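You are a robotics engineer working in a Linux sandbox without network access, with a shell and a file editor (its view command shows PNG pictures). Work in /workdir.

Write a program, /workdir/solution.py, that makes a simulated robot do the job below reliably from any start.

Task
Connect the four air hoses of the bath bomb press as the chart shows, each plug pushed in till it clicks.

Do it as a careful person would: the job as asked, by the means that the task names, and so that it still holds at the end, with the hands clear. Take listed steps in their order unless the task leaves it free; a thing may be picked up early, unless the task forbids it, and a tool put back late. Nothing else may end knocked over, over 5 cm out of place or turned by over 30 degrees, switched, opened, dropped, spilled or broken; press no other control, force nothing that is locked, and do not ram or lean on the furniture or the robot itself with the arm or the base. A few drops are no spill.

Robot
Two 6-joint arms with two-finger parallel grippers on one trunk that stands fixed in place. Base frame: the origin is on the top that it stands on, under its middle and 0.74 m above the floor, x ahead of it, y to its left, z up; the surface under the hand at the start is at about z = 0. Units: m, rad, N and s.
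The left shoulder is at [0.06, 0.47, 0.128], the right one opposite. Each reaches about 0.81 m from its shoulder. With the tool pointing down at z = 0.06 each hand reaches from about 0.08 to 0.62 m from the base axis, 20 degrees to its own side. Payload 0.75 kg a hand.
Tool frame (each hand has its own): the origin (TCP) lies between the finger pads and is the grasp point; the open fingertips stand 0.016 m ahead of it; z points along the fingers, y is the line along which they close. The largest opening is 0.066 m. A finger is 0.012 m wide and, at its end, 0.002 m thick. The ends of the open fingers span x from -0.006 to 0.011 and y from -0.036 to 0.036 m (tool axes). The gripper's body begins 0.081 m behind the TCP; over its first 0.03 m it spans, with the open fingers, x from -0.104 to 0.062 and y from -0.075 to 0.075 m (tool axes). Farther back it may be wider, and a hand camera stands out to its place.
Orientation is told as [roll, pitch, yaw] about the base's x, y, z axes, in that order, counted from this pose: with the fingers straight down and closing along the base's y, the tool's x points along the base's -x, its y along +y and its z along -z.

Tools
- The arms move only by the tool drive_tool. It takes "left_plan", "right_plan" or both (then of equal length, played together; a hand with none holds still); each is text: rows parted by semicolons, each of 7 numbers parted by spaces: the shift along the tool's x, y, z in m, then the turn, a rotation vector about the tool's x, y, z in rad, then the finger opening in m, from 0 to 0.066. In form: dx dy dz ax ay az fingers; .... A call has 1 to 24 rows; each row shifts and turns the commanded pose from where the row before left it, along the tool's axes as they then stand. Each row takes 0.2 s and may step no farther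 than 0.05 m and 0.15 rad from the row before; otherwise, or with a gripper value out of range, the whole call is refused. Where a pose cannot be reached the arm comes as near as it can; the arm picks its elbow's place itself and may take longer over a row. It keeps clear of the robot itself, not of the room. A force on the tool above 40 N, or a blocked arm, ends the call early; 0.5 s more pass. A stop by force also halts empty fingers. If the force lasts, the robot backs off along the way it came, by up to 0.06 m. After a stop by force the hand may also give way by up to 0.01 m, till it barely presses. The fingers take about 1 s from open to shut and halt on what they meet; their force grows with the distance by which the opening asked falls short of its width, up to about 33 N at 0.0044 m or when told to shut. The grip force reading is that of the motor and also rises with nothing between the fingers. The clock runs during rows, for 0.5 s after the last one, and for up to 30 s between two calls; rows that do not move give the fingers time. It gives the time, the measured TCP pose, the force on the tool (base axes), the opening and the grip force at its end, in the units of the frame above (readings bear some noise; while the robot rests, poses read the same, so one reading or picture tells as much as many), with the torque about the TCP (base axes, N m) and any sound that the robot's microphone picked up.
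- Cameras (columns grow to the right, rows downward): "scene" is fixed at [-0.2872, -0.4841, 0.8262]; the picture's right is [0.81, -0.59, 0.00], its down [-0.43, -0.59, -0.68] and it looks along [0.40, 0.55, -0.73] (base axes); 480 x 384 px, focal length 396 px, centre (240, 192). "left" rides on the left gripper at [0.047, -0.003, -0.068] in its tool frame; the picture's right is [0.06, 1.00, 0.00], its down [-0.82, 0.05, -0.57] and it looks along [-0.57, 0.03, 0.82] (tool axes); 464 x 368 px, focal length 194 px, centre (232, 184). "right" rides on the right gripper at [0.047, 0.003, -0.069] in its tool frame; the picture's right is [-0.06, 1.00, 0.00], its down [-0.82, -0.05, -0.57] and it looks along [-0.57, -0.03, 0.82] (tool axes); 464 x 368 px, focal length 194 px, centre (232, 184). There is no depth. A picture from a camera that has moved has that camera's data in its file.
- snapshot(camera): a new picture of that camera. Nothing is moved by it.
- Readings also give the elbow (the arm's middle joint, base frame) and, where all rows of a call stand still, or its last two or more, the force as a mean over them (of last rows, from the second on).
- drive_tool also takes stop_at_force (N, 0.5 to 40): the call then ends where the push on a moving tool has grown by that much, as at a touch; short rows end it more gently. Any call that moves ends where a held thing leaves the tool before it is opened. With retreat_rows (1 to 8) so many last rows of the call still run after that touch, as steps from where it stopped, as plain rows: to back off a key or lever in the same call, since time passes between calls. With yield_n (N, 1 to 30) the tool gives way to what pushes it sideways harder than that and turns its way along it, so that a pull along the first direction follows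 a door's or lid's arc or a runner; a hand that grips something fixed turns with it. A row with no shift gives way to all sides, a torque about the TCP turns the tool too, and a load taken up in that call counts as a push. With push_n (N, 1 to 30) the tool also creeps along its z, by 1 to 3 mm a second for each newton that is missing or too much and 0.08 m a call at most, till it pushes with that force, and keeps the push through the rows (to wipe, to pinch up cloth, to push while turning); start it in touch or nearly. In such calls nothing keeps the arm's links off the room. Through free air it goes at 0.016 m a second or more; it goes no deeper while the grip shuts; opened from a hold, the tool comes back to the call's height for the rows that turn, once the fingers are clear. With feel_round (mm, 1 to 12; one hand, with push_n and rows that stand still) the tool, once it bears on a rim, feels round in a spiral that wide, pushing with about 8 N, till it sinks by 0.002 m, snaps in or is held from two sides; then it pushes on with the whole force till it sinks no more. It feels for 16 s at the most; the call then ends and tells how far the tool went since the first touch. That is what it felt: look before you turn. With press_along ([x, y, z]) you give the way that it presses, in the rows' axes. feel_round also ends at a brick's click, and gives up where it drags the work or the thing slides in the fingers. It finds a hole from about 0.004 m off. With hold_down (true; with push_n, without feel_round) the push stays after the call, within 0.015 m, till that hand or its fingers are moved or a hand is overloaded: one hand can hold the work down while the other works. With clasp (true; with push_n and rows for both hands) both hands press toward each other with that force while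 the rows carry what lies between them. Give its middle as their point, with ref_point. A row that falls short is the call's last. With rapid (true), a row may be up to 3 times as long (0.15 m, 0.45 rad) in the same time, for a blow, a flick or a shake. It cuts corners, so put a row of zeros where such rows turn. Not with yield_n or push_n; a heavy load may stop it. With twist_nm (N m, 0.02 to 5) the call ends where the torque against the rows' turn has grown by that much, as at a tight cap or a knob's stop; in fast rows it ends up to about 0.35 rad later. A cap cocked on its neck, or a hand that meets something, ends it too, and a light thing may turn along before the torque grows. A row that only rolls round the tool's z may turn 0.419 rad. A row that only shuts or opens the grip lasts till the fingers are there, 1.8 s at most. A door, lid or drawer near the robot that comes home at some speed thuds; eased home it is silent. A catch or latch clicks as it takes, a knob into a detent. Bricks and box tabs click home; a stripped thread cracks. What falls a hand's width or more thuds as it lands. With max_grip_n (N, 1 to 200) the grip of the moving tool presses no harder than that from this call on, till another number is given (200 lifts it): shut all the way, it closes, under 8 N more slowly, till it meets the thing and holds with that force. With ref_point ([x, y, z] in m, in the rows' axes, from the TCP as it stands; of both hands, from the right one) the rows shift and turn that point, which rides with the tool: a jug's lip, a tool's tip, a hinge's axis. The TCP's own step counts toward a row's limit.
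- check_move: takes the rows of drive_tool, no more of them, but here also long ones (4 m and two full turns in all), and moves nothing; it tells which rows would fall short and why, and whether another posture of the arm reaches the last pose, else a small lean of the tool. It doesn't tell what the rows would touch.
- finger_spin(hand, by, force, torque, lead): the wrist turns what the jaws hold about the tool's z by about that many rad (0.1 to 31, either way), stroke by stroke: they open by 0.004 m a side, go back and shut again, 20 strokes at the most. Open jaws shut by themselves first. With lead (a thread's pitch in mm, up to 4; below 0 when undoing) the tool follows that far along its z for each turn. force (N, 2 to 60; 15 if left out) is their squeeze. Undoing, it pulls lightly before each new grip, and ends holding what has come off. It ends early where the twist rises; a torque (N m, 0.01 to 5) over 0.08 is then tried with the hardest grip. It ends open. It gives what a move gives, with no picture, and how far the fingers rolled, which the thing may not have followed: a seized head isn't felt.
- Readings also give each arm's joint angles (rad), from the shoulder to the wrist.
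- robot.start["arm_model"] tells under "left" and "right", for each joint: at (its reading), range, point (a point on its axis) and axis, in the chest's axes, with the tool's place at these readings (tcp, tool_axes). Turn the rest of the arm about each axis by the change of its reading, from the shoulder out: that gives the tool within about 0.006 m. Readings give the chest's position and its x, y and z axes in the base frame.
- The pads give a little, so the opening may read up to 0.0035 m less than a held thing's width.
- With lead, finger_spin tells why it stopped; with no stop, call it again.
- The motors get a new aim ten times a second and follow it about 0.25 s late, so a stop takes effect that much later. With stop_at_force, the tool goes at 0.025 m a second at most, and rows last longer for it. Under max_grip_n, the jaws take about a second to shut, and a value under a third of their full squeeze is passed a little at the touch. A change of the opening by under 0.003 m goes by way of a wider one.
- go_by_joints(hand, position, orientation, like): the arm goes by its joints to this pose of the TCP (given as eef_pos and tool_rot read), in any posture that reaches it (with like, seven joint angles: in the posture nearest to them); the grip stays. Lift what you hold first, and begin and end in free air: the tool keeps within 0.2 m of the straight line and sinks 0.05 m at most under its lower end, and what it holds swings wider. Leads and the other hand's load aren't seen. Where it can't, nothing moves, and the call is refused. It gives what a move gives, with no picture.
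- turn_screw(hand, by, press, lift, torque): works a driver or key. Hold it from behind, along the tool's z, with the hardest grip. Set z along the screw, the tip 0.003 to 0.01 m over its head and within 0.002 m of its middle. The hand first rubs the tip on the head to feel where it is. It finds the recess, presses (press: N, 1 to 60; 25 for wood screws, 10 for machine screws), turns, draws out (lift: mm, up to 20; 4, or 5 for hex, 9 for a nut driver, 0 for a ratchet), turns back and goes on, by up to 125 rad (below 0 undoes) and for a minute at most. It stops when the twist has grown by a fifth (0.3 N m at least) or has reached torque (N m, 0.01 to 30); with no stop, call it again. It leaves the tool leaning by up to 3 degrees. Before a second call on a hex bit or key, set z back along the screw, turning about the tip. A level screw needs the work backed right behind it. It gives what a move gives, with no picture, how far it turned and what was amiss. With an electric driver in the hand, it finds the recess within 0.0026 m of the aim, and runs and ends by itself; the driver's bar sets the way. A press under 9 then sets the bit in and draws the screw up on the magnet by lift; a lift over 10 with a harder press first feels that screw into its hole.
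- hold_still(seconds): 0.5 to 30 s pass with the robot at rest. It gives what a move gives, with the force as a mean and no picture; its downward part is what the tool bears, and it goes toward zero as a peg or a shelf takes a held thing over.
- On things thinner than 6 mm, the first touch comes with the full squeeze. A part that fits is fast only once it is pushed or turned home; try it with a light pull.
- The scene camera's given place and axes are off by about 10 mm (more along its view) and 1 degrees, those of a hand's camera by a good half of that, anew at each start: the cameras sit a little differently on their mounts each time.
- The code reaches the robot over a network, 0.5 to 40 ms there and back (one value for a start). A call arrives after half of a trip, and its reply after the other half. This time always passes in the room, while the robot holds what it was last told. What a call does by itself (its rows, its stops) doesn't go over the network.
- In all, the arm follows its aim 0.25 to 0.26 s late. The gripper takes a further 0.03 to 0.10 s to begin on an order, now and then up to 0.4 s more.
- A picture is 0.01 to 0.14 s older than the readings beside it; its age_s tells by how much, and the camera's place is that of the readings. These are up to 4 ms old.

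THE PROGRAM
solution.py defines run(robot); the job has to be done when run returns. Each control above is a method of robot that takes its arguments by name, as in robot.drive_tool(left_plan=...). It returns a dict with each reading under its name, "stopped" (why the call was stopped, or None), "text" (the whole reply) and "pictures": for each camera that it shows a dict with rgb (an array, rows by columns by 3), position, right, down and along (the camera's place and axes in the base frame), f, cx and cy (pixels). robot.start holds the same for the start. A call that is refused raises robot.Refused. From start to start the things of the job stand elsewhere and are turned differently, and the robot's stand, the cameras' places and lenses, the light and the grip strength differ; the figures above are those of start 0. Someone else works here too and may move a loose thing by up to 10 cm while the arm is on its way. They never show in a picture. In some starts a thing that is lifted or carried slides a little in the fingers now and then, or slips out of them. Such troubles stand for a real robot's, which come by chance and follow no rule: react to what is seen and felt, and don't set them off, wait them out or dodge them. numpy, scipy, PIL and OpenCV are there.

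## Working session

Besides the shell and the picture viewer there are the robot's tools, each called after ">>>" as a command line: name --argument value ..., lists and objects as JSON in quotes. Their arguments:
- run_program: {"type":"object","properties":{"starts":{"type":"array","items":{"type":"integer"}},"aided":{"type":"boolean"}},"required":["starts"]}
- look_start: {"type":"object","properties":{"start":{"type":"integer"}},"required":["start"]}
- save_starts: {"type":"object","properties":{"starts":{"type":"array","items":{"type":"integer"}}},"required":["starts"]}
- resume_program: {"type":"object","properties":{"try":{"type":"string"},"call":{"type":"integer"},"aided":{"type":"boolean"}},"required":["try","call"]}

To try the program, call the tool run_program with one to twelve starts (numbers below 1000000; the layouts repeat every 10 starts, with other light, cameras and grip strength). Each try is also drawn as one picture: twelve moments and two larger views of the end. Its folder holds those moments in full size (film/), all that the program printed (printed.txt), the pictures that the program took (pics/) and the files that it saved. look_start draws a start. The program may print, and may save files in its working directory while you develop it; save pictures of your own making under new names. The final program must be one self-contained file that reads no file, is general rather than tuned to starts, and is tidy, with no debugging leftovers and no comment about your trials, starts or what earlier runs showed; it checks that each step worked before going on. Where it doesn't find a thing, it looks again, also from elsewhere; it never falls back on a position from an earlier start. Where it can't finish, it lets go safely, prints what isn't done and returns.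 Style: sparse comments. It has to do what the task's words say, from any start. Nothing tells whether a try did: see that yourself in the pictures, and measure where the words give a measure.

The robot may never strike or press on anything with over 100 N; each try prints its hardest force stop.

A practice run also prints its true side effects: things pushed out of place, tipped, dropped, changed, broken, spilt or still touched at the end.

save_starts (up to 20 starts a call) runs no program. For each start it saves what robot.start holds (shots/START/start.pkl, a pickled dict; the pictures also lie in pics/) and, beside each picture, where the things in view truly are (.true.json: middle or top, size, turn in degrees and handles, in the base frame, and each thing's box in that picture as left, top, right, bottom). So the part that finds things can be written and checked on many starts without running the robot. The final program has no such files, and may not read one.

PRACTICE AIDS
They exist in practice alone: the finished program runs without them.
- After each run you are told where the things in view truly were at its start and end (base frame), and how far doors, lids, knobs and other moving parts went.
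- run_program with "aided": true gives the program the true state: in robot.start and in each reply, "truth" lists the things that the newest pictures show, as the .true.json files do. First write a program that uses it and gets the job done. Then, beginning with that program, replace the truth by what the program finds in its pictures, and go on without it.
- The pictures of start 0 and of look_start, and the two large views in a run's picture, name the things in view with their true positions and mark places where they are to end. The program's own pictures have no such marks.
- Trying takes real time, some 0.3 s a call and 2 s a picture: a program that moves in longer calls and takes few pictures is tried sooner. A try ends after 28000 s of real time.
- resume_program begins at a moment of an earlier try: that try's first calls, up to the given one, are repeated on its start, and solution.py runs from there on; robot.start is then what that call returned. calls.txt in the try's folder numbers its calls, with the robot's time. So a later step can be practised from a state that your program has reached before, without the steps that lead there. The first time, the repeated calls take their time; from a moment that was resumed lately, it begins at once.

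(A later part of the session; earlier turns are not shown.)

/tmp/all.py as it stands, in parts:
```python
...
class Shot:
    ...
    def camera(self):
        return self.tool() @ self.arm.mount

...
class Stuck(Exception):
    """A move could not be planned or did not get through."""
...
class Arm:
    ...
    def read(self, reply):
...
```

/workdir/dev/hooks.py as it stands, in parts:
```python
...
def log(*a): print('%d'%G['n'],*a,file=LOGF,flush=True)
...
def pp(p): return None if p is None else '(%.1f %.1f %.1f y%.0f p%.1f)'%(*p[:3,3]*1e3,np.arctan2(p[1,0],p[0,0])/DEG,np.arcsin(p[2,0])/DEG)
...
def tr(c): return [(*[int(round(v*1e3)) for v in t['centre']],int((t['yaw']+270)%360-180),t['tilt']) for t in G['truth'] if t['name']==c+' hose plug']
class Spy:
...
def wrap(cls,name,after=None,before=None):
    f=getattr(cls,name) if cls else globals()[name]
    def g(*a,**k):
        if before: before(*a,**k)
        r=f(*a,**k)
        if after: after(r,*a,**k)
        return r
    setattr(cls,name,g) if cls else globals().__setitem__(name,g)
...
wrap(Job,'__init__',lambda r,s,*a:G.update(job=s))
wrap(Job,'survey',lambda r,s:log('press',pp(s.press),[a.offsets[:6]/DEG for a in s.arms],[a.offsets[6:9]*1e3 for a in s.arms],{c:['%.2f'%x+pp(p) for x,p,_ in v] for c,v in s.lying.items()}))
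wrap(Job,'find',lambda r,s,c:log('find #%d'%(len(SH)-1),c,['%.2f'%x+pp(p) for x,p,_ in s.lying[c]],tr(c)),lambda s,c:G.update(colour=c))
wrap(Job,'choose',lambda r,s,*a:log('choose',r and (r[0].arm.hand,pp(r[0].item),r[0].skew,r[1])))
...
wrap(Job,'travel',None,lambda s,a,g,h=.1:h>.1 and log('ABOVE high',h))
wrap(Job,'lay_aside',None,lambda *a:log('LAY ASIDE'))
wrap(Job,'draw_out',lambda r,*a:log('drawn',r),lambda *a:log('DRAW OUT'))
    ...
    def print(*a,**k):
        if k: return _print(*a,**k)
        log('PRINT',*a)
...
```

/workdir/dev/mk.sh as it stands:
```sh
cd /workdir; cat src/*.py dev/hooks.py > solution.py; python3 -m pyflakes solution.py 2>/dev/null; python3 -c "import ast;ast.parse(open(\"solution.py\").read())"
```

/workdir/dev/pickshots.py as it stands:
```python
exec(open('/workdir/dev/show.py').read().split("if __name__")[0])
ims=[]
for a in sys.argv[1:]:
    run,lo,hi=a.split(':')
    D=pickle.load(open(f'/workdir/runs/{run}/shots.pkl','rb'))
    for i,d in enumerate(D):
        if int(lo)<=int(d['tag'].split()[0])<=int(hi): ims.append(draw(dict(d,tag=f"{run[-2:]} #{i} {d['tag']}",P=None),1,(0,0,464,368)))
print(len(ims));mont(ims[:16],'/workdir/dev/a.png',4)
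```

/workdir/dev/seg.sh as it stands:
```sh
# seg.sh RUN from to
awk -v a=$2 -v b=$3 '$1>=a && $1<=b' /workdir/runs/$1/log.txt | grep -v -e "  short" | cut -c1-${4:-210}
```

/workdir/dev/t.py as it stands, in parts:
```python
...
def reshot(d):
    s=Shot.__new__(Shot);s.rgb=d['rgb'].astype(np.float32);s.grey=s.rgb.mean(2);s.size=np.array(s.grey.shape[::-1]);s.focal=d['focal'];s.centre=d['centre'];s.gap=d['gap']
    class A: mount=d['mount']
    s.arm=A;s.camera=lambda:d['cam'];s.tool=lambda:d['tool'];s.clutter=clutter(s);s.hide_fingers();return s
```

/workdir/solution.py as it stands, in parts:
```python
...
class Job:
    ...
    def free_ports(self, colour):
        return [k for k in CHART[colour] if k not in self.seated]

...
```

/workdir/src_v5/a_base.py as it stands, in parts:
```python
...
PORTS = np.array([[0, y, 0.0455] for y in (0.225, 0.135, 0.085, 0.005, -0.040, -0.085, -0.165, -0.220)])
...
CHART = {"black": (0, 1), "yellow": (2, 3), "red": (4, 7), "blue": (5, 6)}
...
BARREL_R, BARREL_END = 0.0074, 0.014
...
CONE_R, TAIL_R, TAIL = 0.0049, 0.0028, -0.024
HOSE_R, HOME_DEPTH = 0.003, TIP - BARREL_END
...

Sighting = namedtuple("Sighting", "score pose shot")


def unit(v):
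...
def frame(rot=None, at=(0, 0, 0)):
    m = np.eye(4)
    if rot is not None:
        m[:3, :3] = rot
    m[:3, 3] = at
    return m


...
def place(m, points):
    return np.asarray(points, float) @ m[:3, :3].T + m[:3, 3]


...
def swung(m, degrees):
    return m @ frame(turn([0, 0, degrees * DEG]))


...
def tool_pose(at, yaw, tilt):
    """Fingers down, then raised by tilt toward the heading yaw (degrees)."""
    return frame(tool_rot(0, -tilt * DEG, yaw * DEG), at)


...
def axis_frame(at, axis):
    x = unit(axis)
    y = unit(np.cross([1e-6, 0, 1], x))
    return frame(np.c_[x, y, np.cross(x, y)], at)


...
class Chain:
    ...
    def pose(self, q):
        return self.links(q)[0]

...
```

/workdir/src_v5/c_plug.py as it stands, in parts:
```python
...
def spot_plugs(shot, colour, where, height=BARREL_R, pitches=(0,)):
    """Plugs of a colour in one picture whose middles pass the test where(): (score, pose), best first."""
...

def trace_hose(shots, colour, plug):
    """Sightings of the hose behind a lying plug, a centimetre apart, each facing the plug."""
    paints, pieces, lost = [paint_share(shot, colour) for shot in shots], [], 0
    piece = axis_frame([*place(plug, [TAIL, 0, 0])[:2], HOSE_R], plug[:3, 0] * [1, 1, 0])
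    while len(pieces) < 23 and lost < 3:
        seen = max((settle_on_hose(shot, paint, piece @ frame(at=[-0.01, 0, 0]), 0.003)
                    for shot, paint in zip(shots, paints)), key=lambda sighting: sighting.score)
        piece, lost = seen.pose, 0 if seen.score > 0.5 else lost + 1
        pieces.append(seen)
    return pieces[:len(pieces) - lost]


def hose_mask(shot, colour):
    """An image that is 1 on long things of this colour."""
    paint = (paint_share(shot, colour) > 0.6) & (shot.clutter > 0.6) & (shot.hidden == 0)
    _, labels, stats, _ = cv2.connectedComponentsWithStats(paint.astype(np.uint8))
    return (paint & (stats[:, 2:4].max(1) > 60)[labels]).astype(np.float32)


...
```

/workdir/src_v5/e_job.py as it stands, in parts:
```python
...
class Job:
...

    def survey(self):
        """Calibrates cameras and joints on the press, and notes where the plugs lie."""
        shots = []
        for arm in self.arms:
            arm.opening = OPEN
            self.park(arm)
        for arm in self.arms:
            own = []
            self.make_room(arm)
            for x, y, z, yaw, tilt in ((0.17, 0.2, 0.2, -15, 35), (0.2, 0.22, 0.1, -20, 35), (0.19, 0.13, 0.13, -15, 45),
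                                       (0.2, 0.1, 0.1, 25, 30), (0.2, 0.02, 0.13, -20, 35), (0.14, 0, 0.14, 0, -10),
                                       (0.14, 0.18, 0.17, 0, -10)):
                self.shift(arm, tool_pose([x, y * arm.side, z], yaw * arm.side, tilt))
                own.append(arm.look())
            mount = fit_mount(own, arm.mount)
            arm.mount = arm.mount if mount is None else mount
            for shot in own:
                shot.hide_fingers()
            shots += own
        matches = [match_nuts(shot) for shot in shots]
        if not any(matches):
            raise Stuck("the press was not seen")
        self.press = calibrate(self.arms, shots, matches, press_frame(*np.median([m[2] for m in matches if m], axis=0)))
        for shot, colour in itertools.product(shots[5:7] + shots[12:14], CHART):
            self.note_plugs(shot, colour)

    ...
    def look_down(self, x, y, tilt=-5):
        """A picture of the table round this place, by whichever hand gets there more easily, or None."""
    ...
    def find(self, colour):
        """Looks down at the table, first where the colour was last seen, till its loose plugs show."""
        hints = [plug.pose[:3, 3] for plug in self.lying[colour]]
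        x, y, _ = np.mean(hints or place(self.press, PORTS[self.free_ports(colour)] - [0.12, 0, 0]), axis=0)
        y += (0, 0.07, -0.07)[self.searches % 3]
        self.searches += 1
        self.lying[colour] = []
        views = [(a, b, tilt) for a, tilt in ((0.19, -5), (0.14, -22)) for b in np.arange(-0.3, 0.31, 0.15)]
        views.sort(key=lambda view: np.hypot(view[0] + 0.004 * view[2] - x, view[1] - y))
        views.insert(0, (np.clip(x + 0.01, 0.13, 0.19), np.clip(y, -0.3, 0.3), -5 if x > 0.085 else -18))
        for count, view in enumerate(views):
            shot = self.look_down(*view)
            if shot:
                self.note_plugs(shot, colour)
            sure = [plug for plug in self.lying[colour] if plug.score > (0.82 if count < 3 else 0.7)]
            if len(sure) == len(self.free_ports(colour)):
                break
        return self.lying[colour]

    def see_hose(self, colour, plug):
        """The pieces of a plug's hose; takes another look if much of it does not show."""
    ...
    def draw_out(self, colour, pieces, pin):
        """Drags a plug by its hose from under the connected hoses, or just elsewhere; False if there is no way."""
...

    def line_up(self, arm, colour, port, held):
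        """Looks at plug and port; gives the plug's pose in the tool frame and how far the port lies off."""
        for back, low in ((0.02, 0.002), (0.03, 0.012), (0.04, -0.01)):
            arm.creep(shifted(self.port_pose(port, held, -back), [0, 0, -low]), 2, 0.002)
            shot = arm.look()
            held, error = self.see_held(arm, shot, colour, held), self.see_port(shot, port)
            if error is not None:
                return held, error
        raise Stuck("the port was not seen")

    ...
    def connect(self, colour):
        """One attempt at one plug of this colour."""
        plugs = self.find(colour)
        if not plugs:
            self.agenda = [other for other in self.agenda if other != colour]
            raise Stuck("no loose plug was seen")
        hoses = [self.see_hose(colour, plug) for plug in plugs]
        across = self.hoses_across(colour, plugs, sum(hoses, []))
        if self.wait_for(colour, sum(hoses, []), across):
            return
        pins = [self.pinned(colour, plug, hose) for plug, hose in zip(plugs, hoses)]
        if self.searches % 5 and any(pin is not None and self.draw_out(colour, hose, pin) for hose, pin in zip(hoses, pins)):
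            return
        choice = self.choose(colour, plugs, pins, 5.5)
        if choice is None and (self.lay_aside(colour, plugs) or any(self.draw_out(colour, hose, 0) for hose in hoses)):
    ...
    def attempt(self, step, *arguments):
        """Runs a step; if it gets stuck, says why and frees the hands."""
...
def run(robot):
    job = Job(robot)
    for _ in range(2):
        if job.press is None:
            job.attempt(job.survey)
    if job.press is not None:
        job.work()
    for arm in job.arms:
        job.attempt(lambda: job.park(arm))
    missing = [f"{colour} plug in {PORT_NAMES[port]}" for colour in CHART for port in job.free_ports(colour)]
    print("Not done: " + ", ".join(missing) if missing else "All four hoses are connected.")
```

View /workdir/dev/a.png

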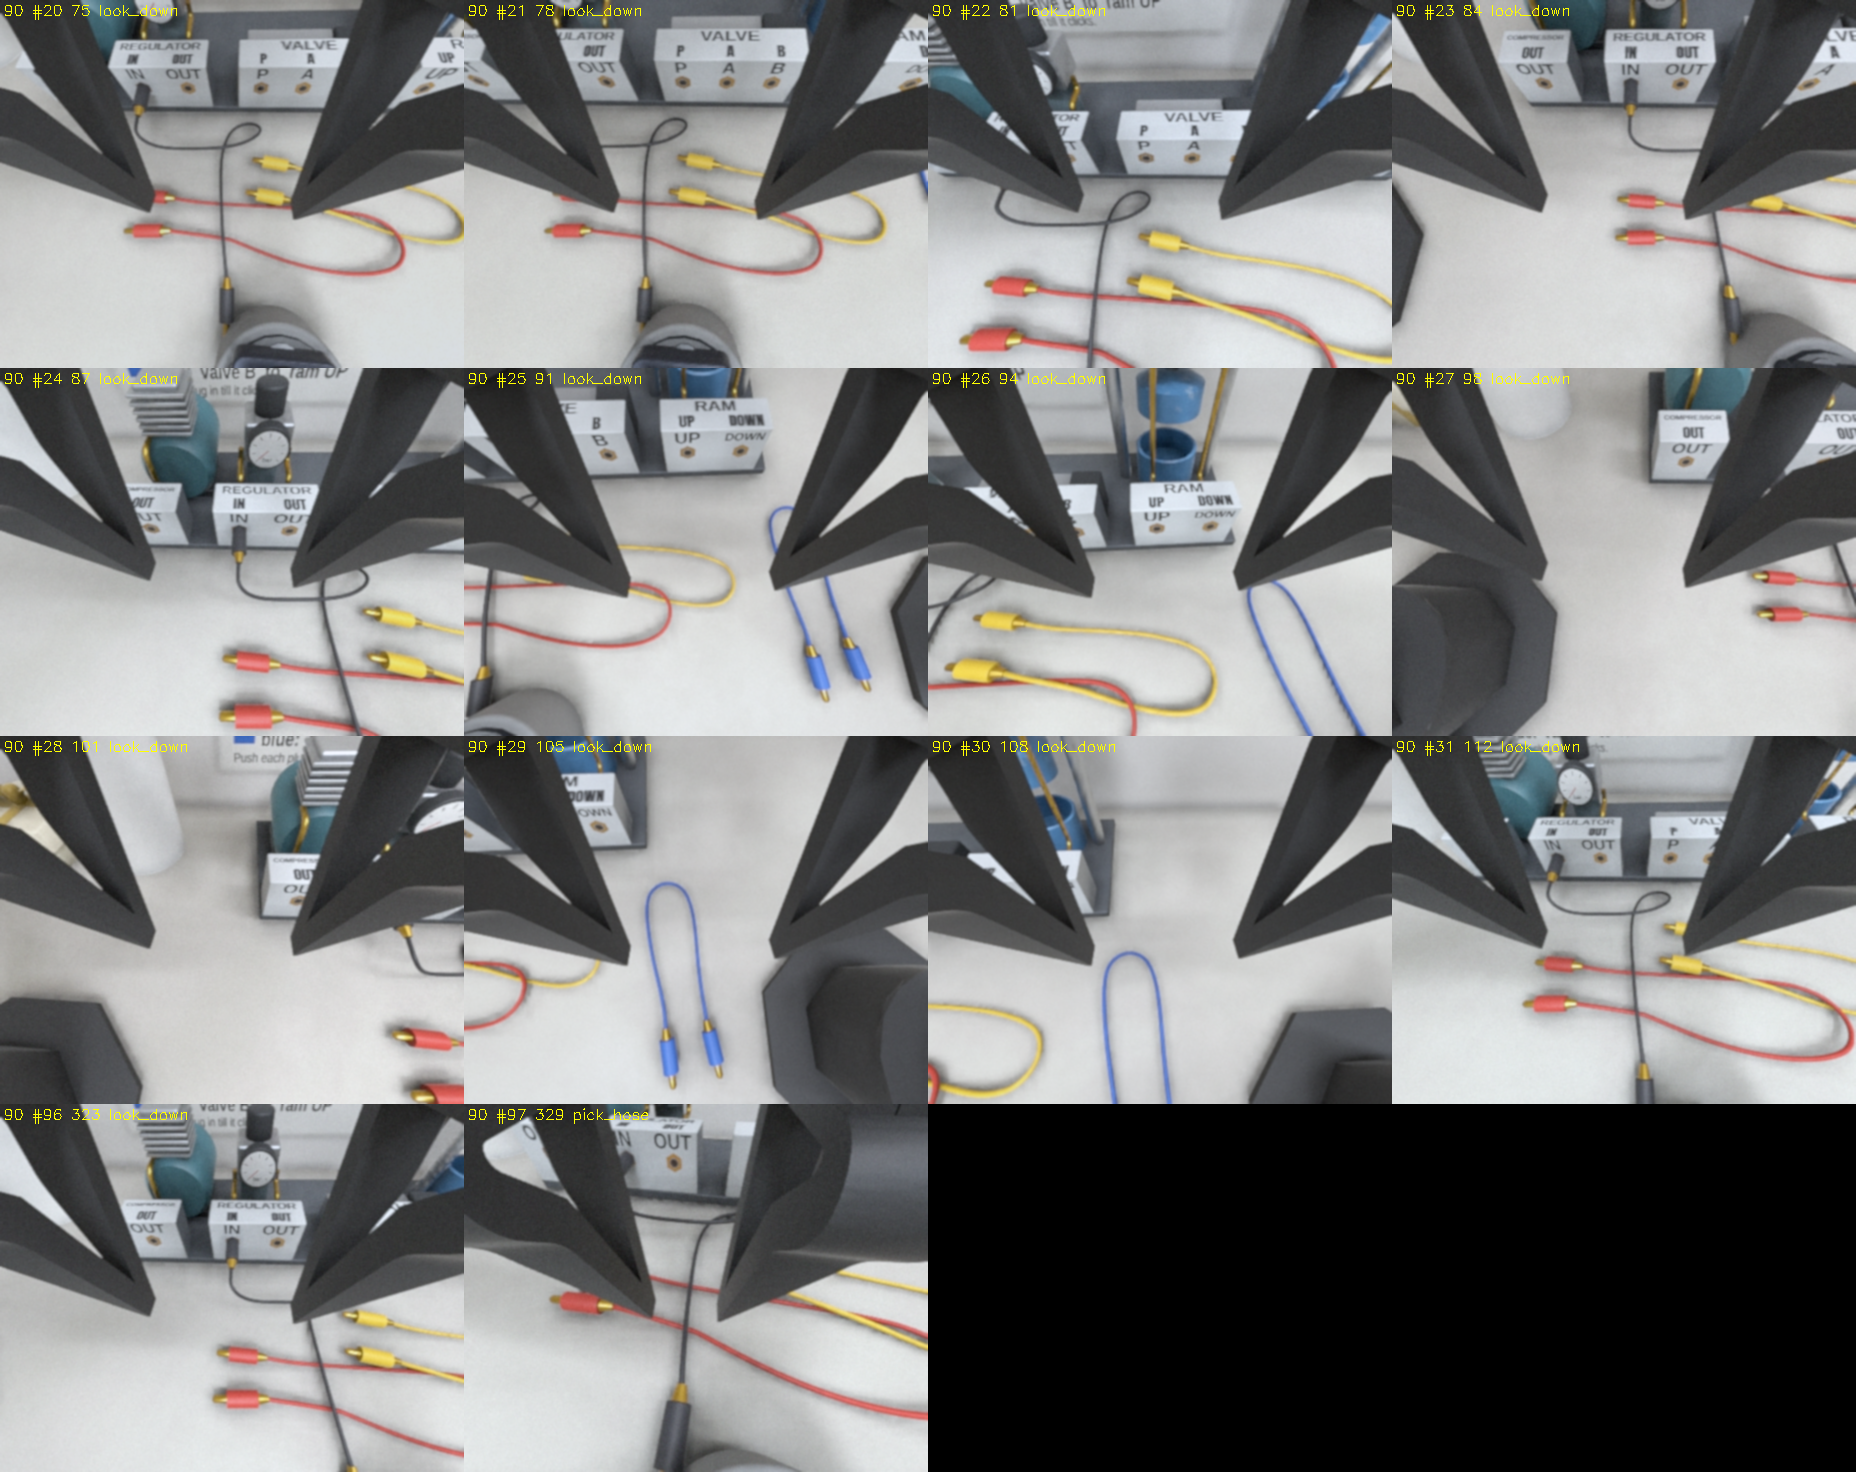

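```bash
cd /workdir; python3 - <<'E'
def sub(p,pairs):
    s=open(p).read()
    for a,b in pairs:
        assert s.count(a)==1,(a,s.count(a))
        s=s.replace(a,b)
    open(p,'w').write(s)
sub('src/c_plug.py',[
('def trace_hose(shots, colour, plug):','def trace_hose(shots, colour, plug, count=23):'),
('while len(pieces) < 23 and lost < 3','while len(pieces) < count and lost < 3'),
('def hose_mask(shot, colour):','''def right_way_round(plug, colour):
    """A doubtful sighting of a plug, turned round if the hose leaves it at the other end."""
    turned = plug._replace(pose=swung(plug.pose, 180))
    if plug.score > SURE:
        return plug
    behind, ahead = (len(trace_hose([plug.shot], colour, way.pose)) for way in (plug, turned))
    return turned if ahead > behind + 6 else plug


def hose_mask(shot, colour):'''),
])
sub('src/a_base.py',[
('Sighting = namedtuple("Sighting", "score pose shot")\n','Sighting = namedtuple("Sighting", "score pose shot")\nSURE = 0.82\n')])
sub('src/e_job.py',[
('''    def survey(self):
''','''    def survey(self, higher):
'''),
('tool_pose([x, y * arm.side, z], yaw','tool_pose([x, y * arm.side, z + higher], yaw'),
('''            arm.mount = arm.mount if mount is None else mount
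''','''            if mount is None:
                raise Stuck("the fingers were not seen")
            arm.mount = mount
'''),
('(0.82 if count < 3 else 0.7)','(SURE if count < 3 else 0.7)'),
('''                break
        return self.lying[colour]
''','''                break
        return [right_way_round(plug, colour) for plug in self.lying[colour]]
'''),
('''    def line_up(self''','''    def draw_into_sight(self, colour):
        """Follows a hose from its seated plug to where it is lost, and pulls it out there; False if there is no way."""
        traces = [[]]
        for port, (back, aside) in itertools.product(self.seated & set(CHART[colour]), ((0.13, 0), (0.1, 0.07), (0.1, -0.07))):
            tail = place(self.press, PORTS[port] + [[TAIL - BARREL_END, 0, 0], [TAIL - BARREL_END - 0.01, 0, 0]])
            shot = self.look_down(tail[0, 0] + 0.04 - back, tail[0, 1] + aside)
            if shot:
                eye = shot.camera()[:3, 3]
                near, far = eye + (tail - eye) * (HOSE_R - eye[2]) / (tail[0, 2] - eye[2])
                traces.append(trace_hose([shot], colour, axis_frame(near, near - far) @ frame(at=[-TAIL, 0, 0]), 50))
        pieces = [piece._replace(pose=swung(piece.pose, 180)) for piece in max(traces, key=len)[:7:-1]]
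        return self.draw_out(colour, pieces, 0)

    def line_up(self'''),
('''        if not plugs:
            self.agenda''','''        if not plugs:
            if self.draw_into_sight(colour):
                return
            self.agenda'''),
('''    for _ in range(2):
        if job.press is None:
            job.attempt(job.survey)''','''    for higher in (0, 0.04):
        if job.press is None:
            job.attempt(lambda: job.survey(higher))'''),
])
sub('dev/hooks.py',[("wrap(Job,'survey',lambda r,s:","wrap(Job,'survey',lambda r,s,*a:"),
("['%.2f'%x+pp(p) for x,p,_ in s.lying[c]],tr(c))","['%.2f'%x+pp(p) for x,p,_ in r],tr(c))"),
("wrap(Job,'lay_aside'","wrap(Job,'draw_into_sight',None,lambda *a:log('DRAW INTO SIGHT'))\nwrap(Job,'lay_aside'")])
E
cat > dev/flip.py <<'E'
exec(open('/workdir/dev/t.py').read())
SH=pickle.load(open('/workdir/runs/026_start90/shots.pkl','rb'))
for k in list(range(20,96)):
    s=reshot(SH[k])
    for sc,p in spot_plugs(s,'black',lambda m:np.linalg.norm(m[:,:2]-[.048,.043],axis=1)<.02):
        r=right_way_round(Sighting(sc,p,s),'black')
        print(k,'%.2f'%sc,p[:2,0].round(1),r.pose[:2,0].round(1),[len(trace_hose([s],'black',q)) for q in (p,swung(p,180))])
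E
python3 dev/flip.py
```

```text
20 0.67 [1. 0.] [-1.  0.] [3, 23]
21 0.61 [1. 0.] [-1.  0.] [3, 23]
23 0.56 [1.  0.1] [1.  0.1] [2, 7]
33 0.54 [1. 0.] [-1.  0.] [2, 20]
34 0.49 [1.  0.1] [1.  0.1] [2, 7]
35 0.58 [1. 0.] [-1.  0.] [3, 23]
46 0.52 [1. 0.] [-1.  0.] [3, 23]
47 0.56 [1. 0.] [-1.  0.] [3, 23]
51 0.55 [-1.  -0.1] [-1.  -0.1] [8, 2]
59 0.67 [1. 0.] [-1.  0.] [2, 23]
60 0.62 [1. 0.] [-1.  0.] [3, 23]
61 0.52 [-1.  0.] [-1.  0.] [7, 2]
72 0.56 [1. 0.] [-1.  0.] [2, 20]
73 0.51 [1. 0.] [1. 0.] [2, 7]
74 0.62 [1. 0.] [1. 0.] [3, 0]
85 0.46 [1. 0.] [-1.  0.] [3, 23]
86 0.56 [-1.  0.] [-1.  0.] [23, 3]
90 0.54 [-1.  -0.1] [-1.  -0.1] [7, 2]
```

```bash
cd /workdir; sed -i 's/return turned if ahead > behind + 6 else plug/return turned if ahead > 2 * behind + 2 else plug/' src/c_plug.py
python3 - <<'E'
p='src/c_plug.py';s=open(p).read()
a='''    turned = plug._replace(pose=swung(plug.pose, 180))
    if plug.score > SURE:
        return plug
'''
b='''    if plug.score > SURE:
        return plug
    turned = plug._replace(pose=swung(plug.pose, 180))
'''
assert a in s;open(p,'w').write(s.replace(a,b))
E
bash dev/mk.sh; cat >> solution.py <<'E'

_find=Job.find; BLIND=set()
def find(s,c):
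    if len(s.free_ports(c))==1 and c not in BLIND:
        BLIND.add(c); s.lying[c]=[]; return []
    return _find(s,c)
Job.find=find
E
cat dev/sum.py
```

```text
import sys,glob,re
for d in sorted(glob.glob(f'/workdir/runs/{sys.argv[1]}_*'),key=lambda d:int(d.split('start')[1])):
    o=''
    for l in open(d+'/log.txt'):
        n,_,t=l.strip().partition(' ');t=t.strip()
        if t.startswith('find'): o+=' | %s %s'%(n,t.split()[2][:3])
        elif t.startswith('choose'):
            m=re.match(r"choose \('(\w)\w+', '\((\S+) (\S+) \S+ y(\S+) .*', (.*), (.*)\)",t)
            o+=' %s(%.0f,%.0f,%s)s%s>%s'%(m[1].upper(),float(m[2]),float(m[3]),m[4],m[5],m[6]) if m else ' none'
        elif t.startswith('pick None'): o+=' PICKFAIL('+t.split()[2]+')'
        elif t.startswith('take') and 'hose' in t: o+=' HOSE'+t.split()[1][0]
        elif t.startswith('checked') and 'False' in t: o+=' EMPTY'+t.split()[1]
        elif 'LEANT' in t: o+=' LEANT'+t.split()[-1]
        elif t=='port None': o+=' NOPORT'
        elif t.startswith('pushed False'): o+=' PUSHFAIL'
        elif t.startswith('insert'): o+=' ok' if 'True' in t else ' INSFAIL'
        elif t.startswith('LAY') or t.startswith('ABOVE') or t.startswith('DRAW') or t=='drawn False' or (t.startswith('PRINT') and 'clicked' not in t and 'All four' not in t) or (t.startswith('HEARD') and 'snap' not in t) or 'Error' in t: o+=' ['+t.replace('ABOVE high','up').replace('stopped in ','').replace('PRINT ','').replace('the force on the tool changed by as much as was asked','GUARD').split('; the comm')[0][:100]+']'
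    print(d.split('/')[-1],o,'\n')
```

>>> run_program --starts '[66,21,24]'

```text
start 66: the program ran to its end; ended at 765 s after 609 calls; force stops 1, the hardest at 40 N; side effects: none; picture: runs/027_start66/film.png
truly, at the start (base frame, m): black air hose middle [0.139, 0.051, 0.005]; black hose plug middle [0.155, 0.169, 0.007], turned -15.0 degrees; black hose plug middle [0.193, 0.159, 0.007], turned -15.0 degrees; yellow air hose middle [0.175, -0.038, 0.006]; yellow hose plug middle [0.204, 0.076, 0.007], turned -22.0 degrees; yellow hose plug middle [0.241, 0.061, 0.007], turned -22.0 degrees; red air hose middle [0.134, 0.01, 0.004]; red hose plug middle [0.063, 0.142, 0.007], turned 22.0 degrees; red hose plug middle [0.101, 0.156, 0.007], turned 21.0 degrees; blue air hose middle [0.197, -0.298, 0.003]; blue hose plug middle [0.091, -0.296, 0.007], turned 80.0 degrees; blue hose plug middle [0.1, -0.254, 0.007], turned 78.0 degrees; kitchen roll middle [0.434, 0.49, 0.115], turned 110.0 degrees; bath bomb press middle [0.411, 0.084, 0.144], turned -93.0 degrees; box lid middle [0.444, 0.64, 0.057], turned -95.0 degrees; gift box middle [0.444, 0.64, 0.029], turned -95.0 degrees
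truly, at the end (base frame, m): black air hose middle [0.24, 0.211, 0.021]; black hose plug middle [0.323, 0.314, 0.045], turned -92.0 degrees; black hose plug middle [0.319, 0.225, 0.045], turned -92.0 degrees; yellow air hose middle [0.277, 0.063, 0.027]; yellow hose plug middle [0.315, 0.174, 0.045], turned -92.0 degrees; yellow hose plug middle [0.309, 0.095, 0.045], turned -91.0 degrees; red air hose middle [0.28, -0.048, 0.016]; red hose plug middle [0.298, -0.129, 0.045], turned -94.0 degrees; red hose plug middle [0.308, 0.05, 0.046], turned 88.0 degrees; blue air hose middle [0.208, -0.048, 0.021]; blue hose plug middle [0.306, 0.005, 0.045], turned -93.0 degrees; blue hose plug middle [0.301, -0.075, 0.045], turned -93.0 degrees; kitchen roll middle [0.434, 0.49, 0.115], turned 110.0 degrees; bath bomb press middle [0.411, 0.084, 0.144], turned -93.0 degrees; box lid middle [0.444, 0.64, 0.057], turned -95.0 degrees; gift box middle [0.444, 0.64, 0.029], turned -95.0 degrees
seated 8 cpu 42

start 21: the program ran to its end; ended at 619 s after 482 calls; force stops 0; side effects: none; picture: runs/027_start21/film.png
truly, at the start (base frame, m): black air hose middle [0.225, 0.006, 0.003]; black hose plug middle [0.225, 0.125, 0.007], turned 9.0 degrees; yellow air hose middle [0.17, -0.077, 0.003]; yellow hose plug middle [0.171, 0.035, 0.007], turned 13.0 degrees; red air hose middle [0.104, -0.198, 0.005]; red hose plug middle [0.062, -0.056, 0.007], turned 11.0 degrees; red hose plug middle [0.102, -0.049, 0.007], turned 11.0 degrees; blue air hose middle [0.163, -0.266, 0.014]; blue hose plug middle [0.066, -0.299, 0.007], turned 91.0 degrees; blue hose plug middle [0.066, -0.26, 0.008], turned 88.0 degrees; bath bomb press middle [0.398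, 0.017, 0.144], turned -90.0 degrees; kitchen roll middle [0.434, 0.44, 0.115], turned 110.0 degrees
truly, at the end (base frame, m): black air hose middle [0.19, 0.174, 0.019]; black hose plug middle [0.298, 0.242, 0.045], turned -91.0 degrees; yellow air hose middle [0.188, 0.045, 0.021]; yellow hose plug middle [0.298, 0.022, 0.045], turned -90.0 degrees; red air hose middle [0.226, -0.134, 0.017]; red hose plug middle [0.298, -0.023, 0.045], turned -88.0 degrees; red hose plug middle [0.298, -0.203, 0.045], turned -85.0 degrees; blue air hose middle [0.245, -0.106, 0.032]; blue hose plug middle [0.297, -0.068, 0.045], turned 90.0 degrees; blue hose plug middle [0.298, -0.148, 0.045], turned 93.0 degrees; kitchen roll middle [0.434, 0.44, 0.115], turned 110.0 degrees; box lid middle [0.444, 0.59, 0.057], turned -95.0 degrees; gift box middle [0.444, 0.59, 0.029], turned -95.0 degrees; box lid middle [0.334, 0.72, 0.057], turned -86.0 degrees
seated 8 cpu 31

start 24: the program ran to its end; ended at 757 s after 593 calls; force stops 0; side effects: none; picture: runs/027_start24/film.png
truly, at the start (base frame, m): black air hose middle [0.165, -0.017, 0.003]; black hose plug middle [0.176, 0.103, 0.007], turned -13.0 degrees; black hose plug middle [0.215, 0.093, 0.007], turned -14.0 degrees; yellow air hose middle [0.203, -0.132, 0.003]; yellow hose plug middle [0.201, -0.015, 0.008], turned 1.0 degrees; yellow hose plug middle [0.238, -0.019, 0.007], turned -7.0 degrees; red air hose middle [0.085, -0.204, 0.003]; red hose plug middle [0.064, -0.056, 0.007], turned 1.0 degrees; red hose plug middle [0.104, -0.055, 0.007], turned 1.0 degrees; blue air hose middle [0.184, -0.337, 0.004]; blue hose plug middle [0.079, -0.356, 0.007], turned 90.0 degrees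; blue hose plug middle [0.081, -0.307, 0.008], turned 85.0 degrees; bath bomb press middle [0.407, -0.022, 0.144], turned -94.0 degrees; kitchen roll middle [0.434, 0.39, 0.115], turned 110.0 degrees
truly, at the end (base frame, m): black air hose middle [0.212, 0.14, 0.022]; black hose plug middle [0.322, 0.209, 0.045], turned -94.0 degrees; black hose plug middle [0.316, 0.119, 0.045], turned -93.0 degrees; yellow air hose middle [0.202, 0.013, 0.021]; yellow hose plug middle [0.312, 0.069, 0.045], turned -94.0 degrees; yellow hose plug middle [0.308, -0.011, 0.045], turned -93.0 degrees; red air hose middle [0.211, -0.148, 0.017]; red hose plug middle [0.305, -0.056, 0.045], turned 106.0 degrees; red hose plug middle [0.293, -0.235, 0.045], turned -92.0 degrees; blue air hose middle [0.206, -0.156, 0.028]; blue hose plug middle [0.303, -0.101, 0.045], turned 86.0 degrees; blue hose plug middle [0.297, -0.181, 0.045], turned -94.0 degrees; kitchen roll middle [0.434, 0.39, 0.115], turned 110.0 degrees; bath bomb press middle [0.407, -0.022, 0.144], turned -94.0 degrees
seated 8 cpu 38
```

```bash
cd /workdir; python3 dev/sum.py 027; grep -h -e STOPPED -e ' press ' runs/027_*/log.txt | cut -c1-250; cat dev/ends.py; python3 dev/ends.py 027
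```

```text
027_start21  | 35 bla L(222,126,98)s-10>1 ok [DRAW INTO SIGHT] [DRAW OUT] [drawn False] [black stuck: no loose plug was seen] | 74 yel R(168,33,98)s20>3 ok [DRAW INTO SIGHT] [DRAW OUT] HOSEl PICKFAIL(0.0002) | 137 yel L(138,40,98)s-20>2 ok | 178 red R(98,-52,98)s0>7 ok [DRAW INTO SIGHT] [DRAW OUT] HOSEr | 250 red R(56,-58,90)s20>4 ok | 299 blu R(78,-262,-135)s10>5 ok [DRAW INTO SIGHT] [DRAW OUT] HOSEr | 363 blu R(94,-204,-120)s0>6 ok EMPTY0 | 425 bla L(165,141,90)s-10>0 ok 

027_start24  | 35 bla L(219,94,75)s0>1 ok [DRAW INTO SIGHT] [DRAW OUT] HOSEr | 103 bla L(114,3,68)s-30>0 ok | 147 yel R(243,-18,82)s-10>3 ok [DRAW INTO SIGHT] [DRAW OUT] HOSEr | 208 yel L(144,-66,45)s-20>2 ok | 251 red R(102,-57,98)s-10>7 ok [DRAW INTO SIGHT] [DRAW OUT] HOSEr [red stuck: row 8 (right hand): GUARD] | 320 red none [LAY ASIDE] HOSEl | 377 red R(120,-58,60)s0>4 ok | 417 blu R(192,-204,98)s10>6 ok [DRAW INTO SIGHT] [DRAW OUT] [drawn False] [blue stuck: no loose plug was seen] EMPTY5 | 493 blu none [LAY ASIDE] HOSEr | 534 blu R(136,-302,-135)s-10>5 ok 

027_start66  | 35 bla L(196,154,75)s0>1 ok [DRAW INTO SIGHT] [DRAW OUT] HOSEl PICKFAIL(0.0) | 103 bla L(154,174,60)s0>0 ok | 137 yel L(249,60,45)s-10>3 ok [DRAW INTO SIGHT] [DRAW OUT] HOSEl | 199 yel L(147,46,30)s-10>2 ok | 232 red [DRAW OUT] HOSEr | 271 red R(246,76,98)s-20>7 NOPORT ok [DRAW INTO SIGHT] [DRAW OUT] [drawn False] [red stuck: no loose plug was seen] | 320 blu R(99,-255,165)s0>6 ok [DRAW INTO SIGHT] [DRAW OUT] [drawn False] [blue stuck: no loose plug was seen] EMPTY4 EMPTY5 | 395 red [DRAW OUT] HOSEr [red stuck: row 5 (right hand): the force on the tool passed its limit at 40 N (the readings are from] | 433 red [DRAW OUT] [drawn False] none [LAY ASIDE] PICKFAIL(0.002) | 461 red [DRAW OUT] [drawn False] none [LAY ASIDE]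 | 492 red L(198,18,-150)s20>4 ok | 548 blu R(80,-302,-135)s0>5 ok 

31 press (306.3 17.8 0.0 y0 p0.0) [array([ 0.2, -0.1,  0. , -0.9,  1.7, -1. ]), array([ 1.2,  0.6, -0.3, -2.8,  0.6,  0. ])] [array([-0.6,  0. ,  0.2]), array([-0.8,  0.4, -0.6])] {'black': ['0.95(219.0 124.5 7.4 y98 p0.0)', '0.82(180.0 120.0 7.4 y98
31 press (323.0 -15.5 0.0 y-4 p0.0) [array([ 0.3, -0.1, -0. , -0.8, -0.7,  2.5]), array([-0.5, -0.1, -0.3,  1.7, -0.3, -3.1])] [array([-0.4, -0. , -0.4]), array([-0.1, -0. , -0.2])] {'black': ['0.87(180.0 102.0 7.4 y75 p0.0)'], 'yellow': ['1.00(204.0
305 STOPPED stopped in row 8 (right hand): the force on the tool changed by as much as was asked; the commanded pose now lies on the row's line, as far along as the tool got
31 press (324.8 84.5 0.0 y-4 p0.0) [array([-0. , -0.3,  0. ,  2.4, -1.6,  0.9]), array([-0.4,  0.1,  0.2, -1. ,  1.7, -0.3])] [array([-0.1,  0.4, -0.7]), array([-0.2, -0.2, -1. ])] {'black': ['0.97(157.5 166.5 7.4 y75 p0.0)', '0.93(196.5 156.0 7.4 y7
411 STOPPED stopped in row 5 (right hand): the force on the tool passed its limit at 40 N (the readings are from after the stop); the commanded pose is now the measured one
# montage of the final check pictures: one row per run
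exec(open('/workdir/dev/show.py').read().split("if __name__")[0])
import glob
ims=[]
for d in sorted(glob.glob(f'/workdir/runs/{sys.argv[1]}_*'),key=lambda d:int(d.split('start')[1])):
    im=cv2.imread(sorted(glob.glob(d+'/film/*.png'))[-1])
    im=cv2.resize(im,(480,384)) if im.shape[1]!=480 else im
    cv2.putText(im,d.split('/')[-1],(4,16),0,.55,(0,255,255),2);ims.append(im)
n=4;ims+=[ims[0]*0]*(-len(ims)%n)
cv2.imwrite('/workdir/dev/a.png',np.vstack([np.hstack(ims[k:k+n]) for k in range(0,len(ims),n)]))
```

View /workdir/dev/a.png

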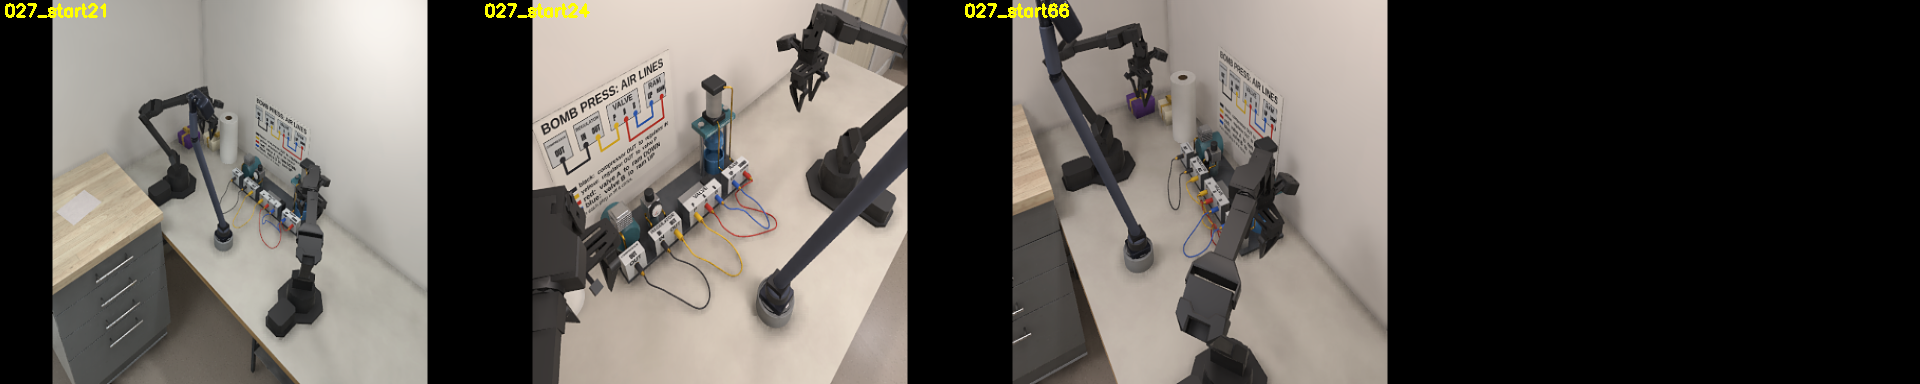

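```bash
cd /workdir; bash dev/seg.sh 027_start66 395 415 200; python3 dev/pickshots.py 027_start66:392:435
```

```text
395 find #88 red ['1.00(231.0 46.5 7.4 y135 p0.0)'] []
395   pinned 0 8 (231.0 46.5 7.4 y135 p0.0)
395 DRAW OUT
398 take right (275.7 0.9 3.0 y127 p-0.0) 180 20 hose 2.0
400   hose #89 1.00 (269.8 -3.6 3.0 y123 p-0.0)
402     creep [-0.2 -0.8 -6.7 -0.6  0.3 -0.1] [ 4.8 13.1 -1.9]
403   hose #90 0.99 (271.0 -2.8 3.0 y123 p-0.0)
404     creep [ 0.3 -1.  -0.9 -0.6 -0.2 -0.2] [ 0.   0.  -4.1]
404   room 0.04 [0.  2.5] 15.0
407     creep [-0.4 -0.3  1.4  0.1 -0.2 -0.3] [1.5 3.2 2.1]
408     creep [ 0.3  0.8  1.4  0.3 -0.2  0. ] [2.2 3.6 1.6]
409     bear [-15.2  75.1 -38.8   6.1   9.7 -52.3] [-1.2 -2.   8.2]
410 pick (x4.0 y2.1 z15.5 tilt-19.8 yaw0.0) 0.0026 [-3.  -3.1  9.5]
411     guarded 40 508.9 [[1.0, 0.0, -4.8]]
411 STOPPED stopped in row 5 (right hand): the force on the tool passed its limit at 40 N (the readings are from after the stop); the commanded pose is now the measured one
411 PRINT red stuck: stopped in row 5 (right hand): the force on the tool passed its limit at 40 N (the readings are from after the stop); the commanded pose is now the measured one
412     guarded 27 512.3 [[2.3, 6.6, 5.5]]
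9
```

View /workdir/dev/a.png

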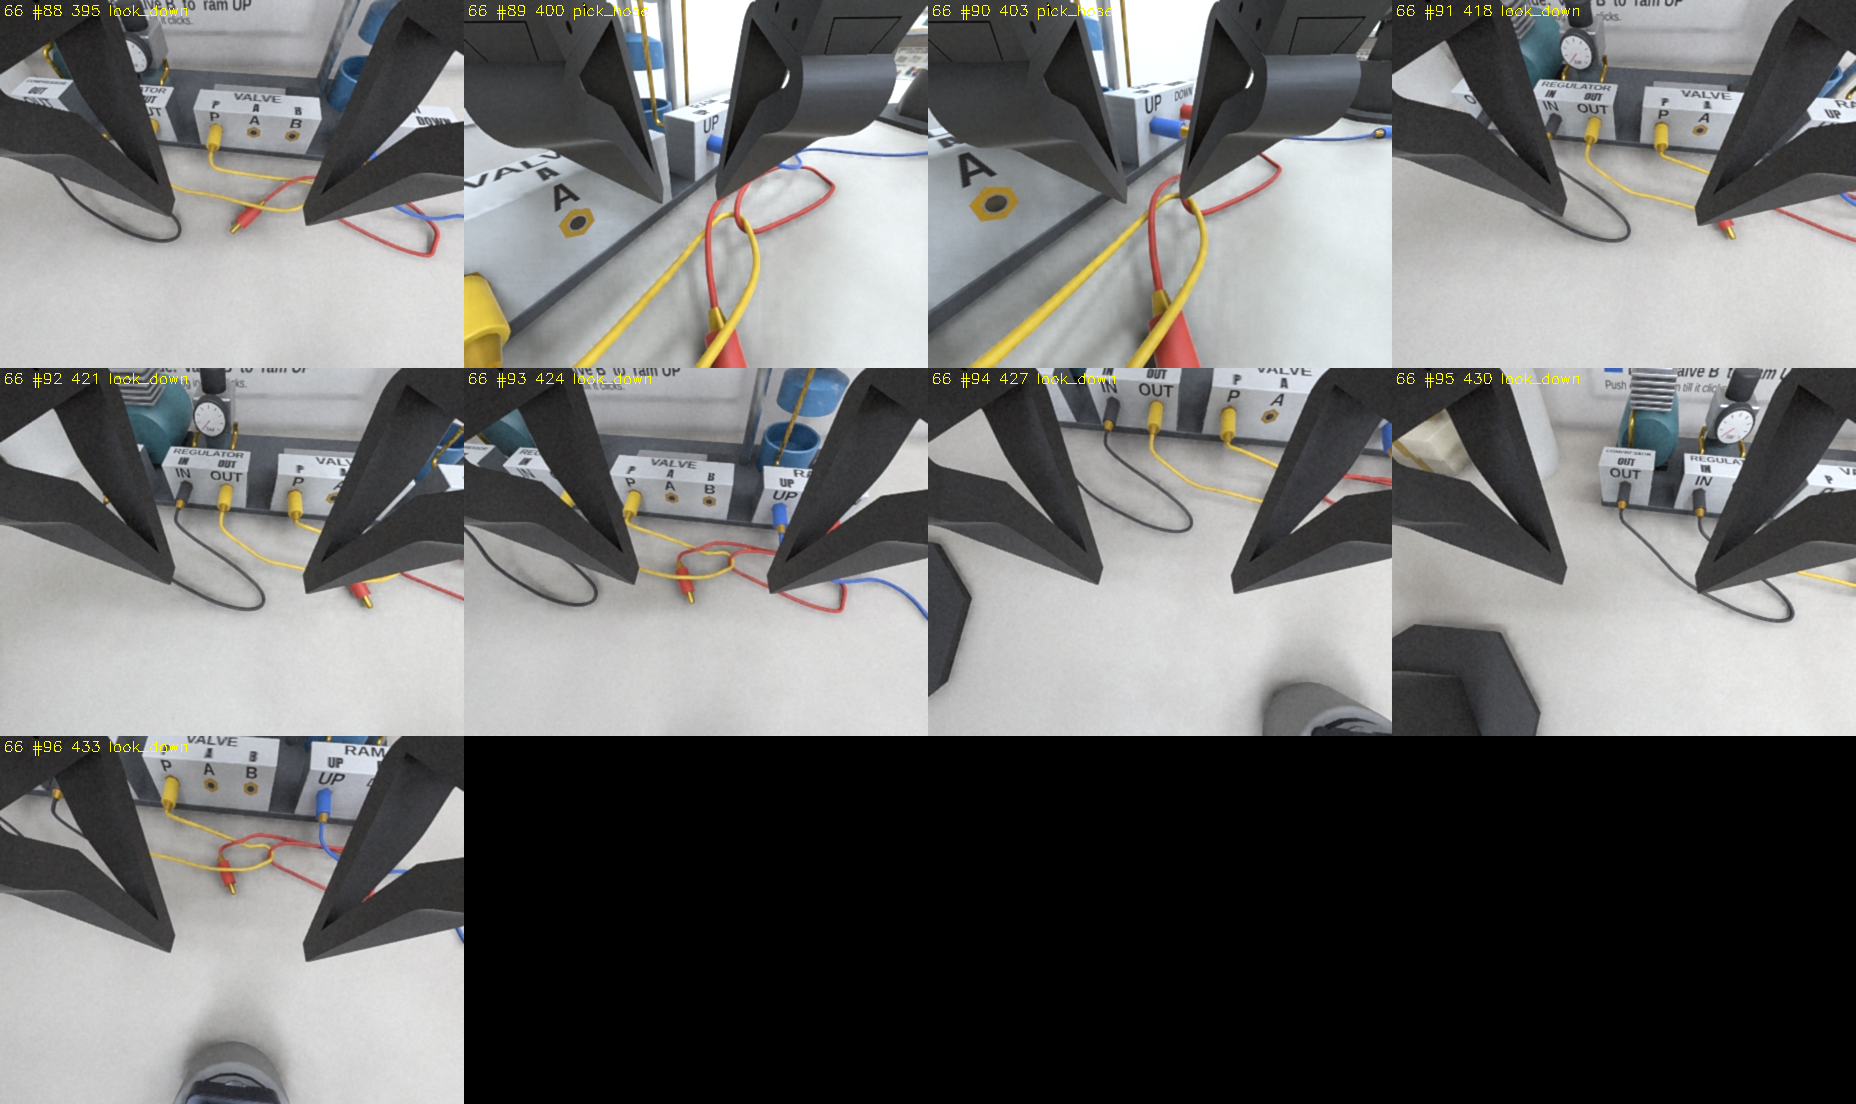

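```bash
cd /workdir; bash dev/mk.sh
```

```text
(no output)
```

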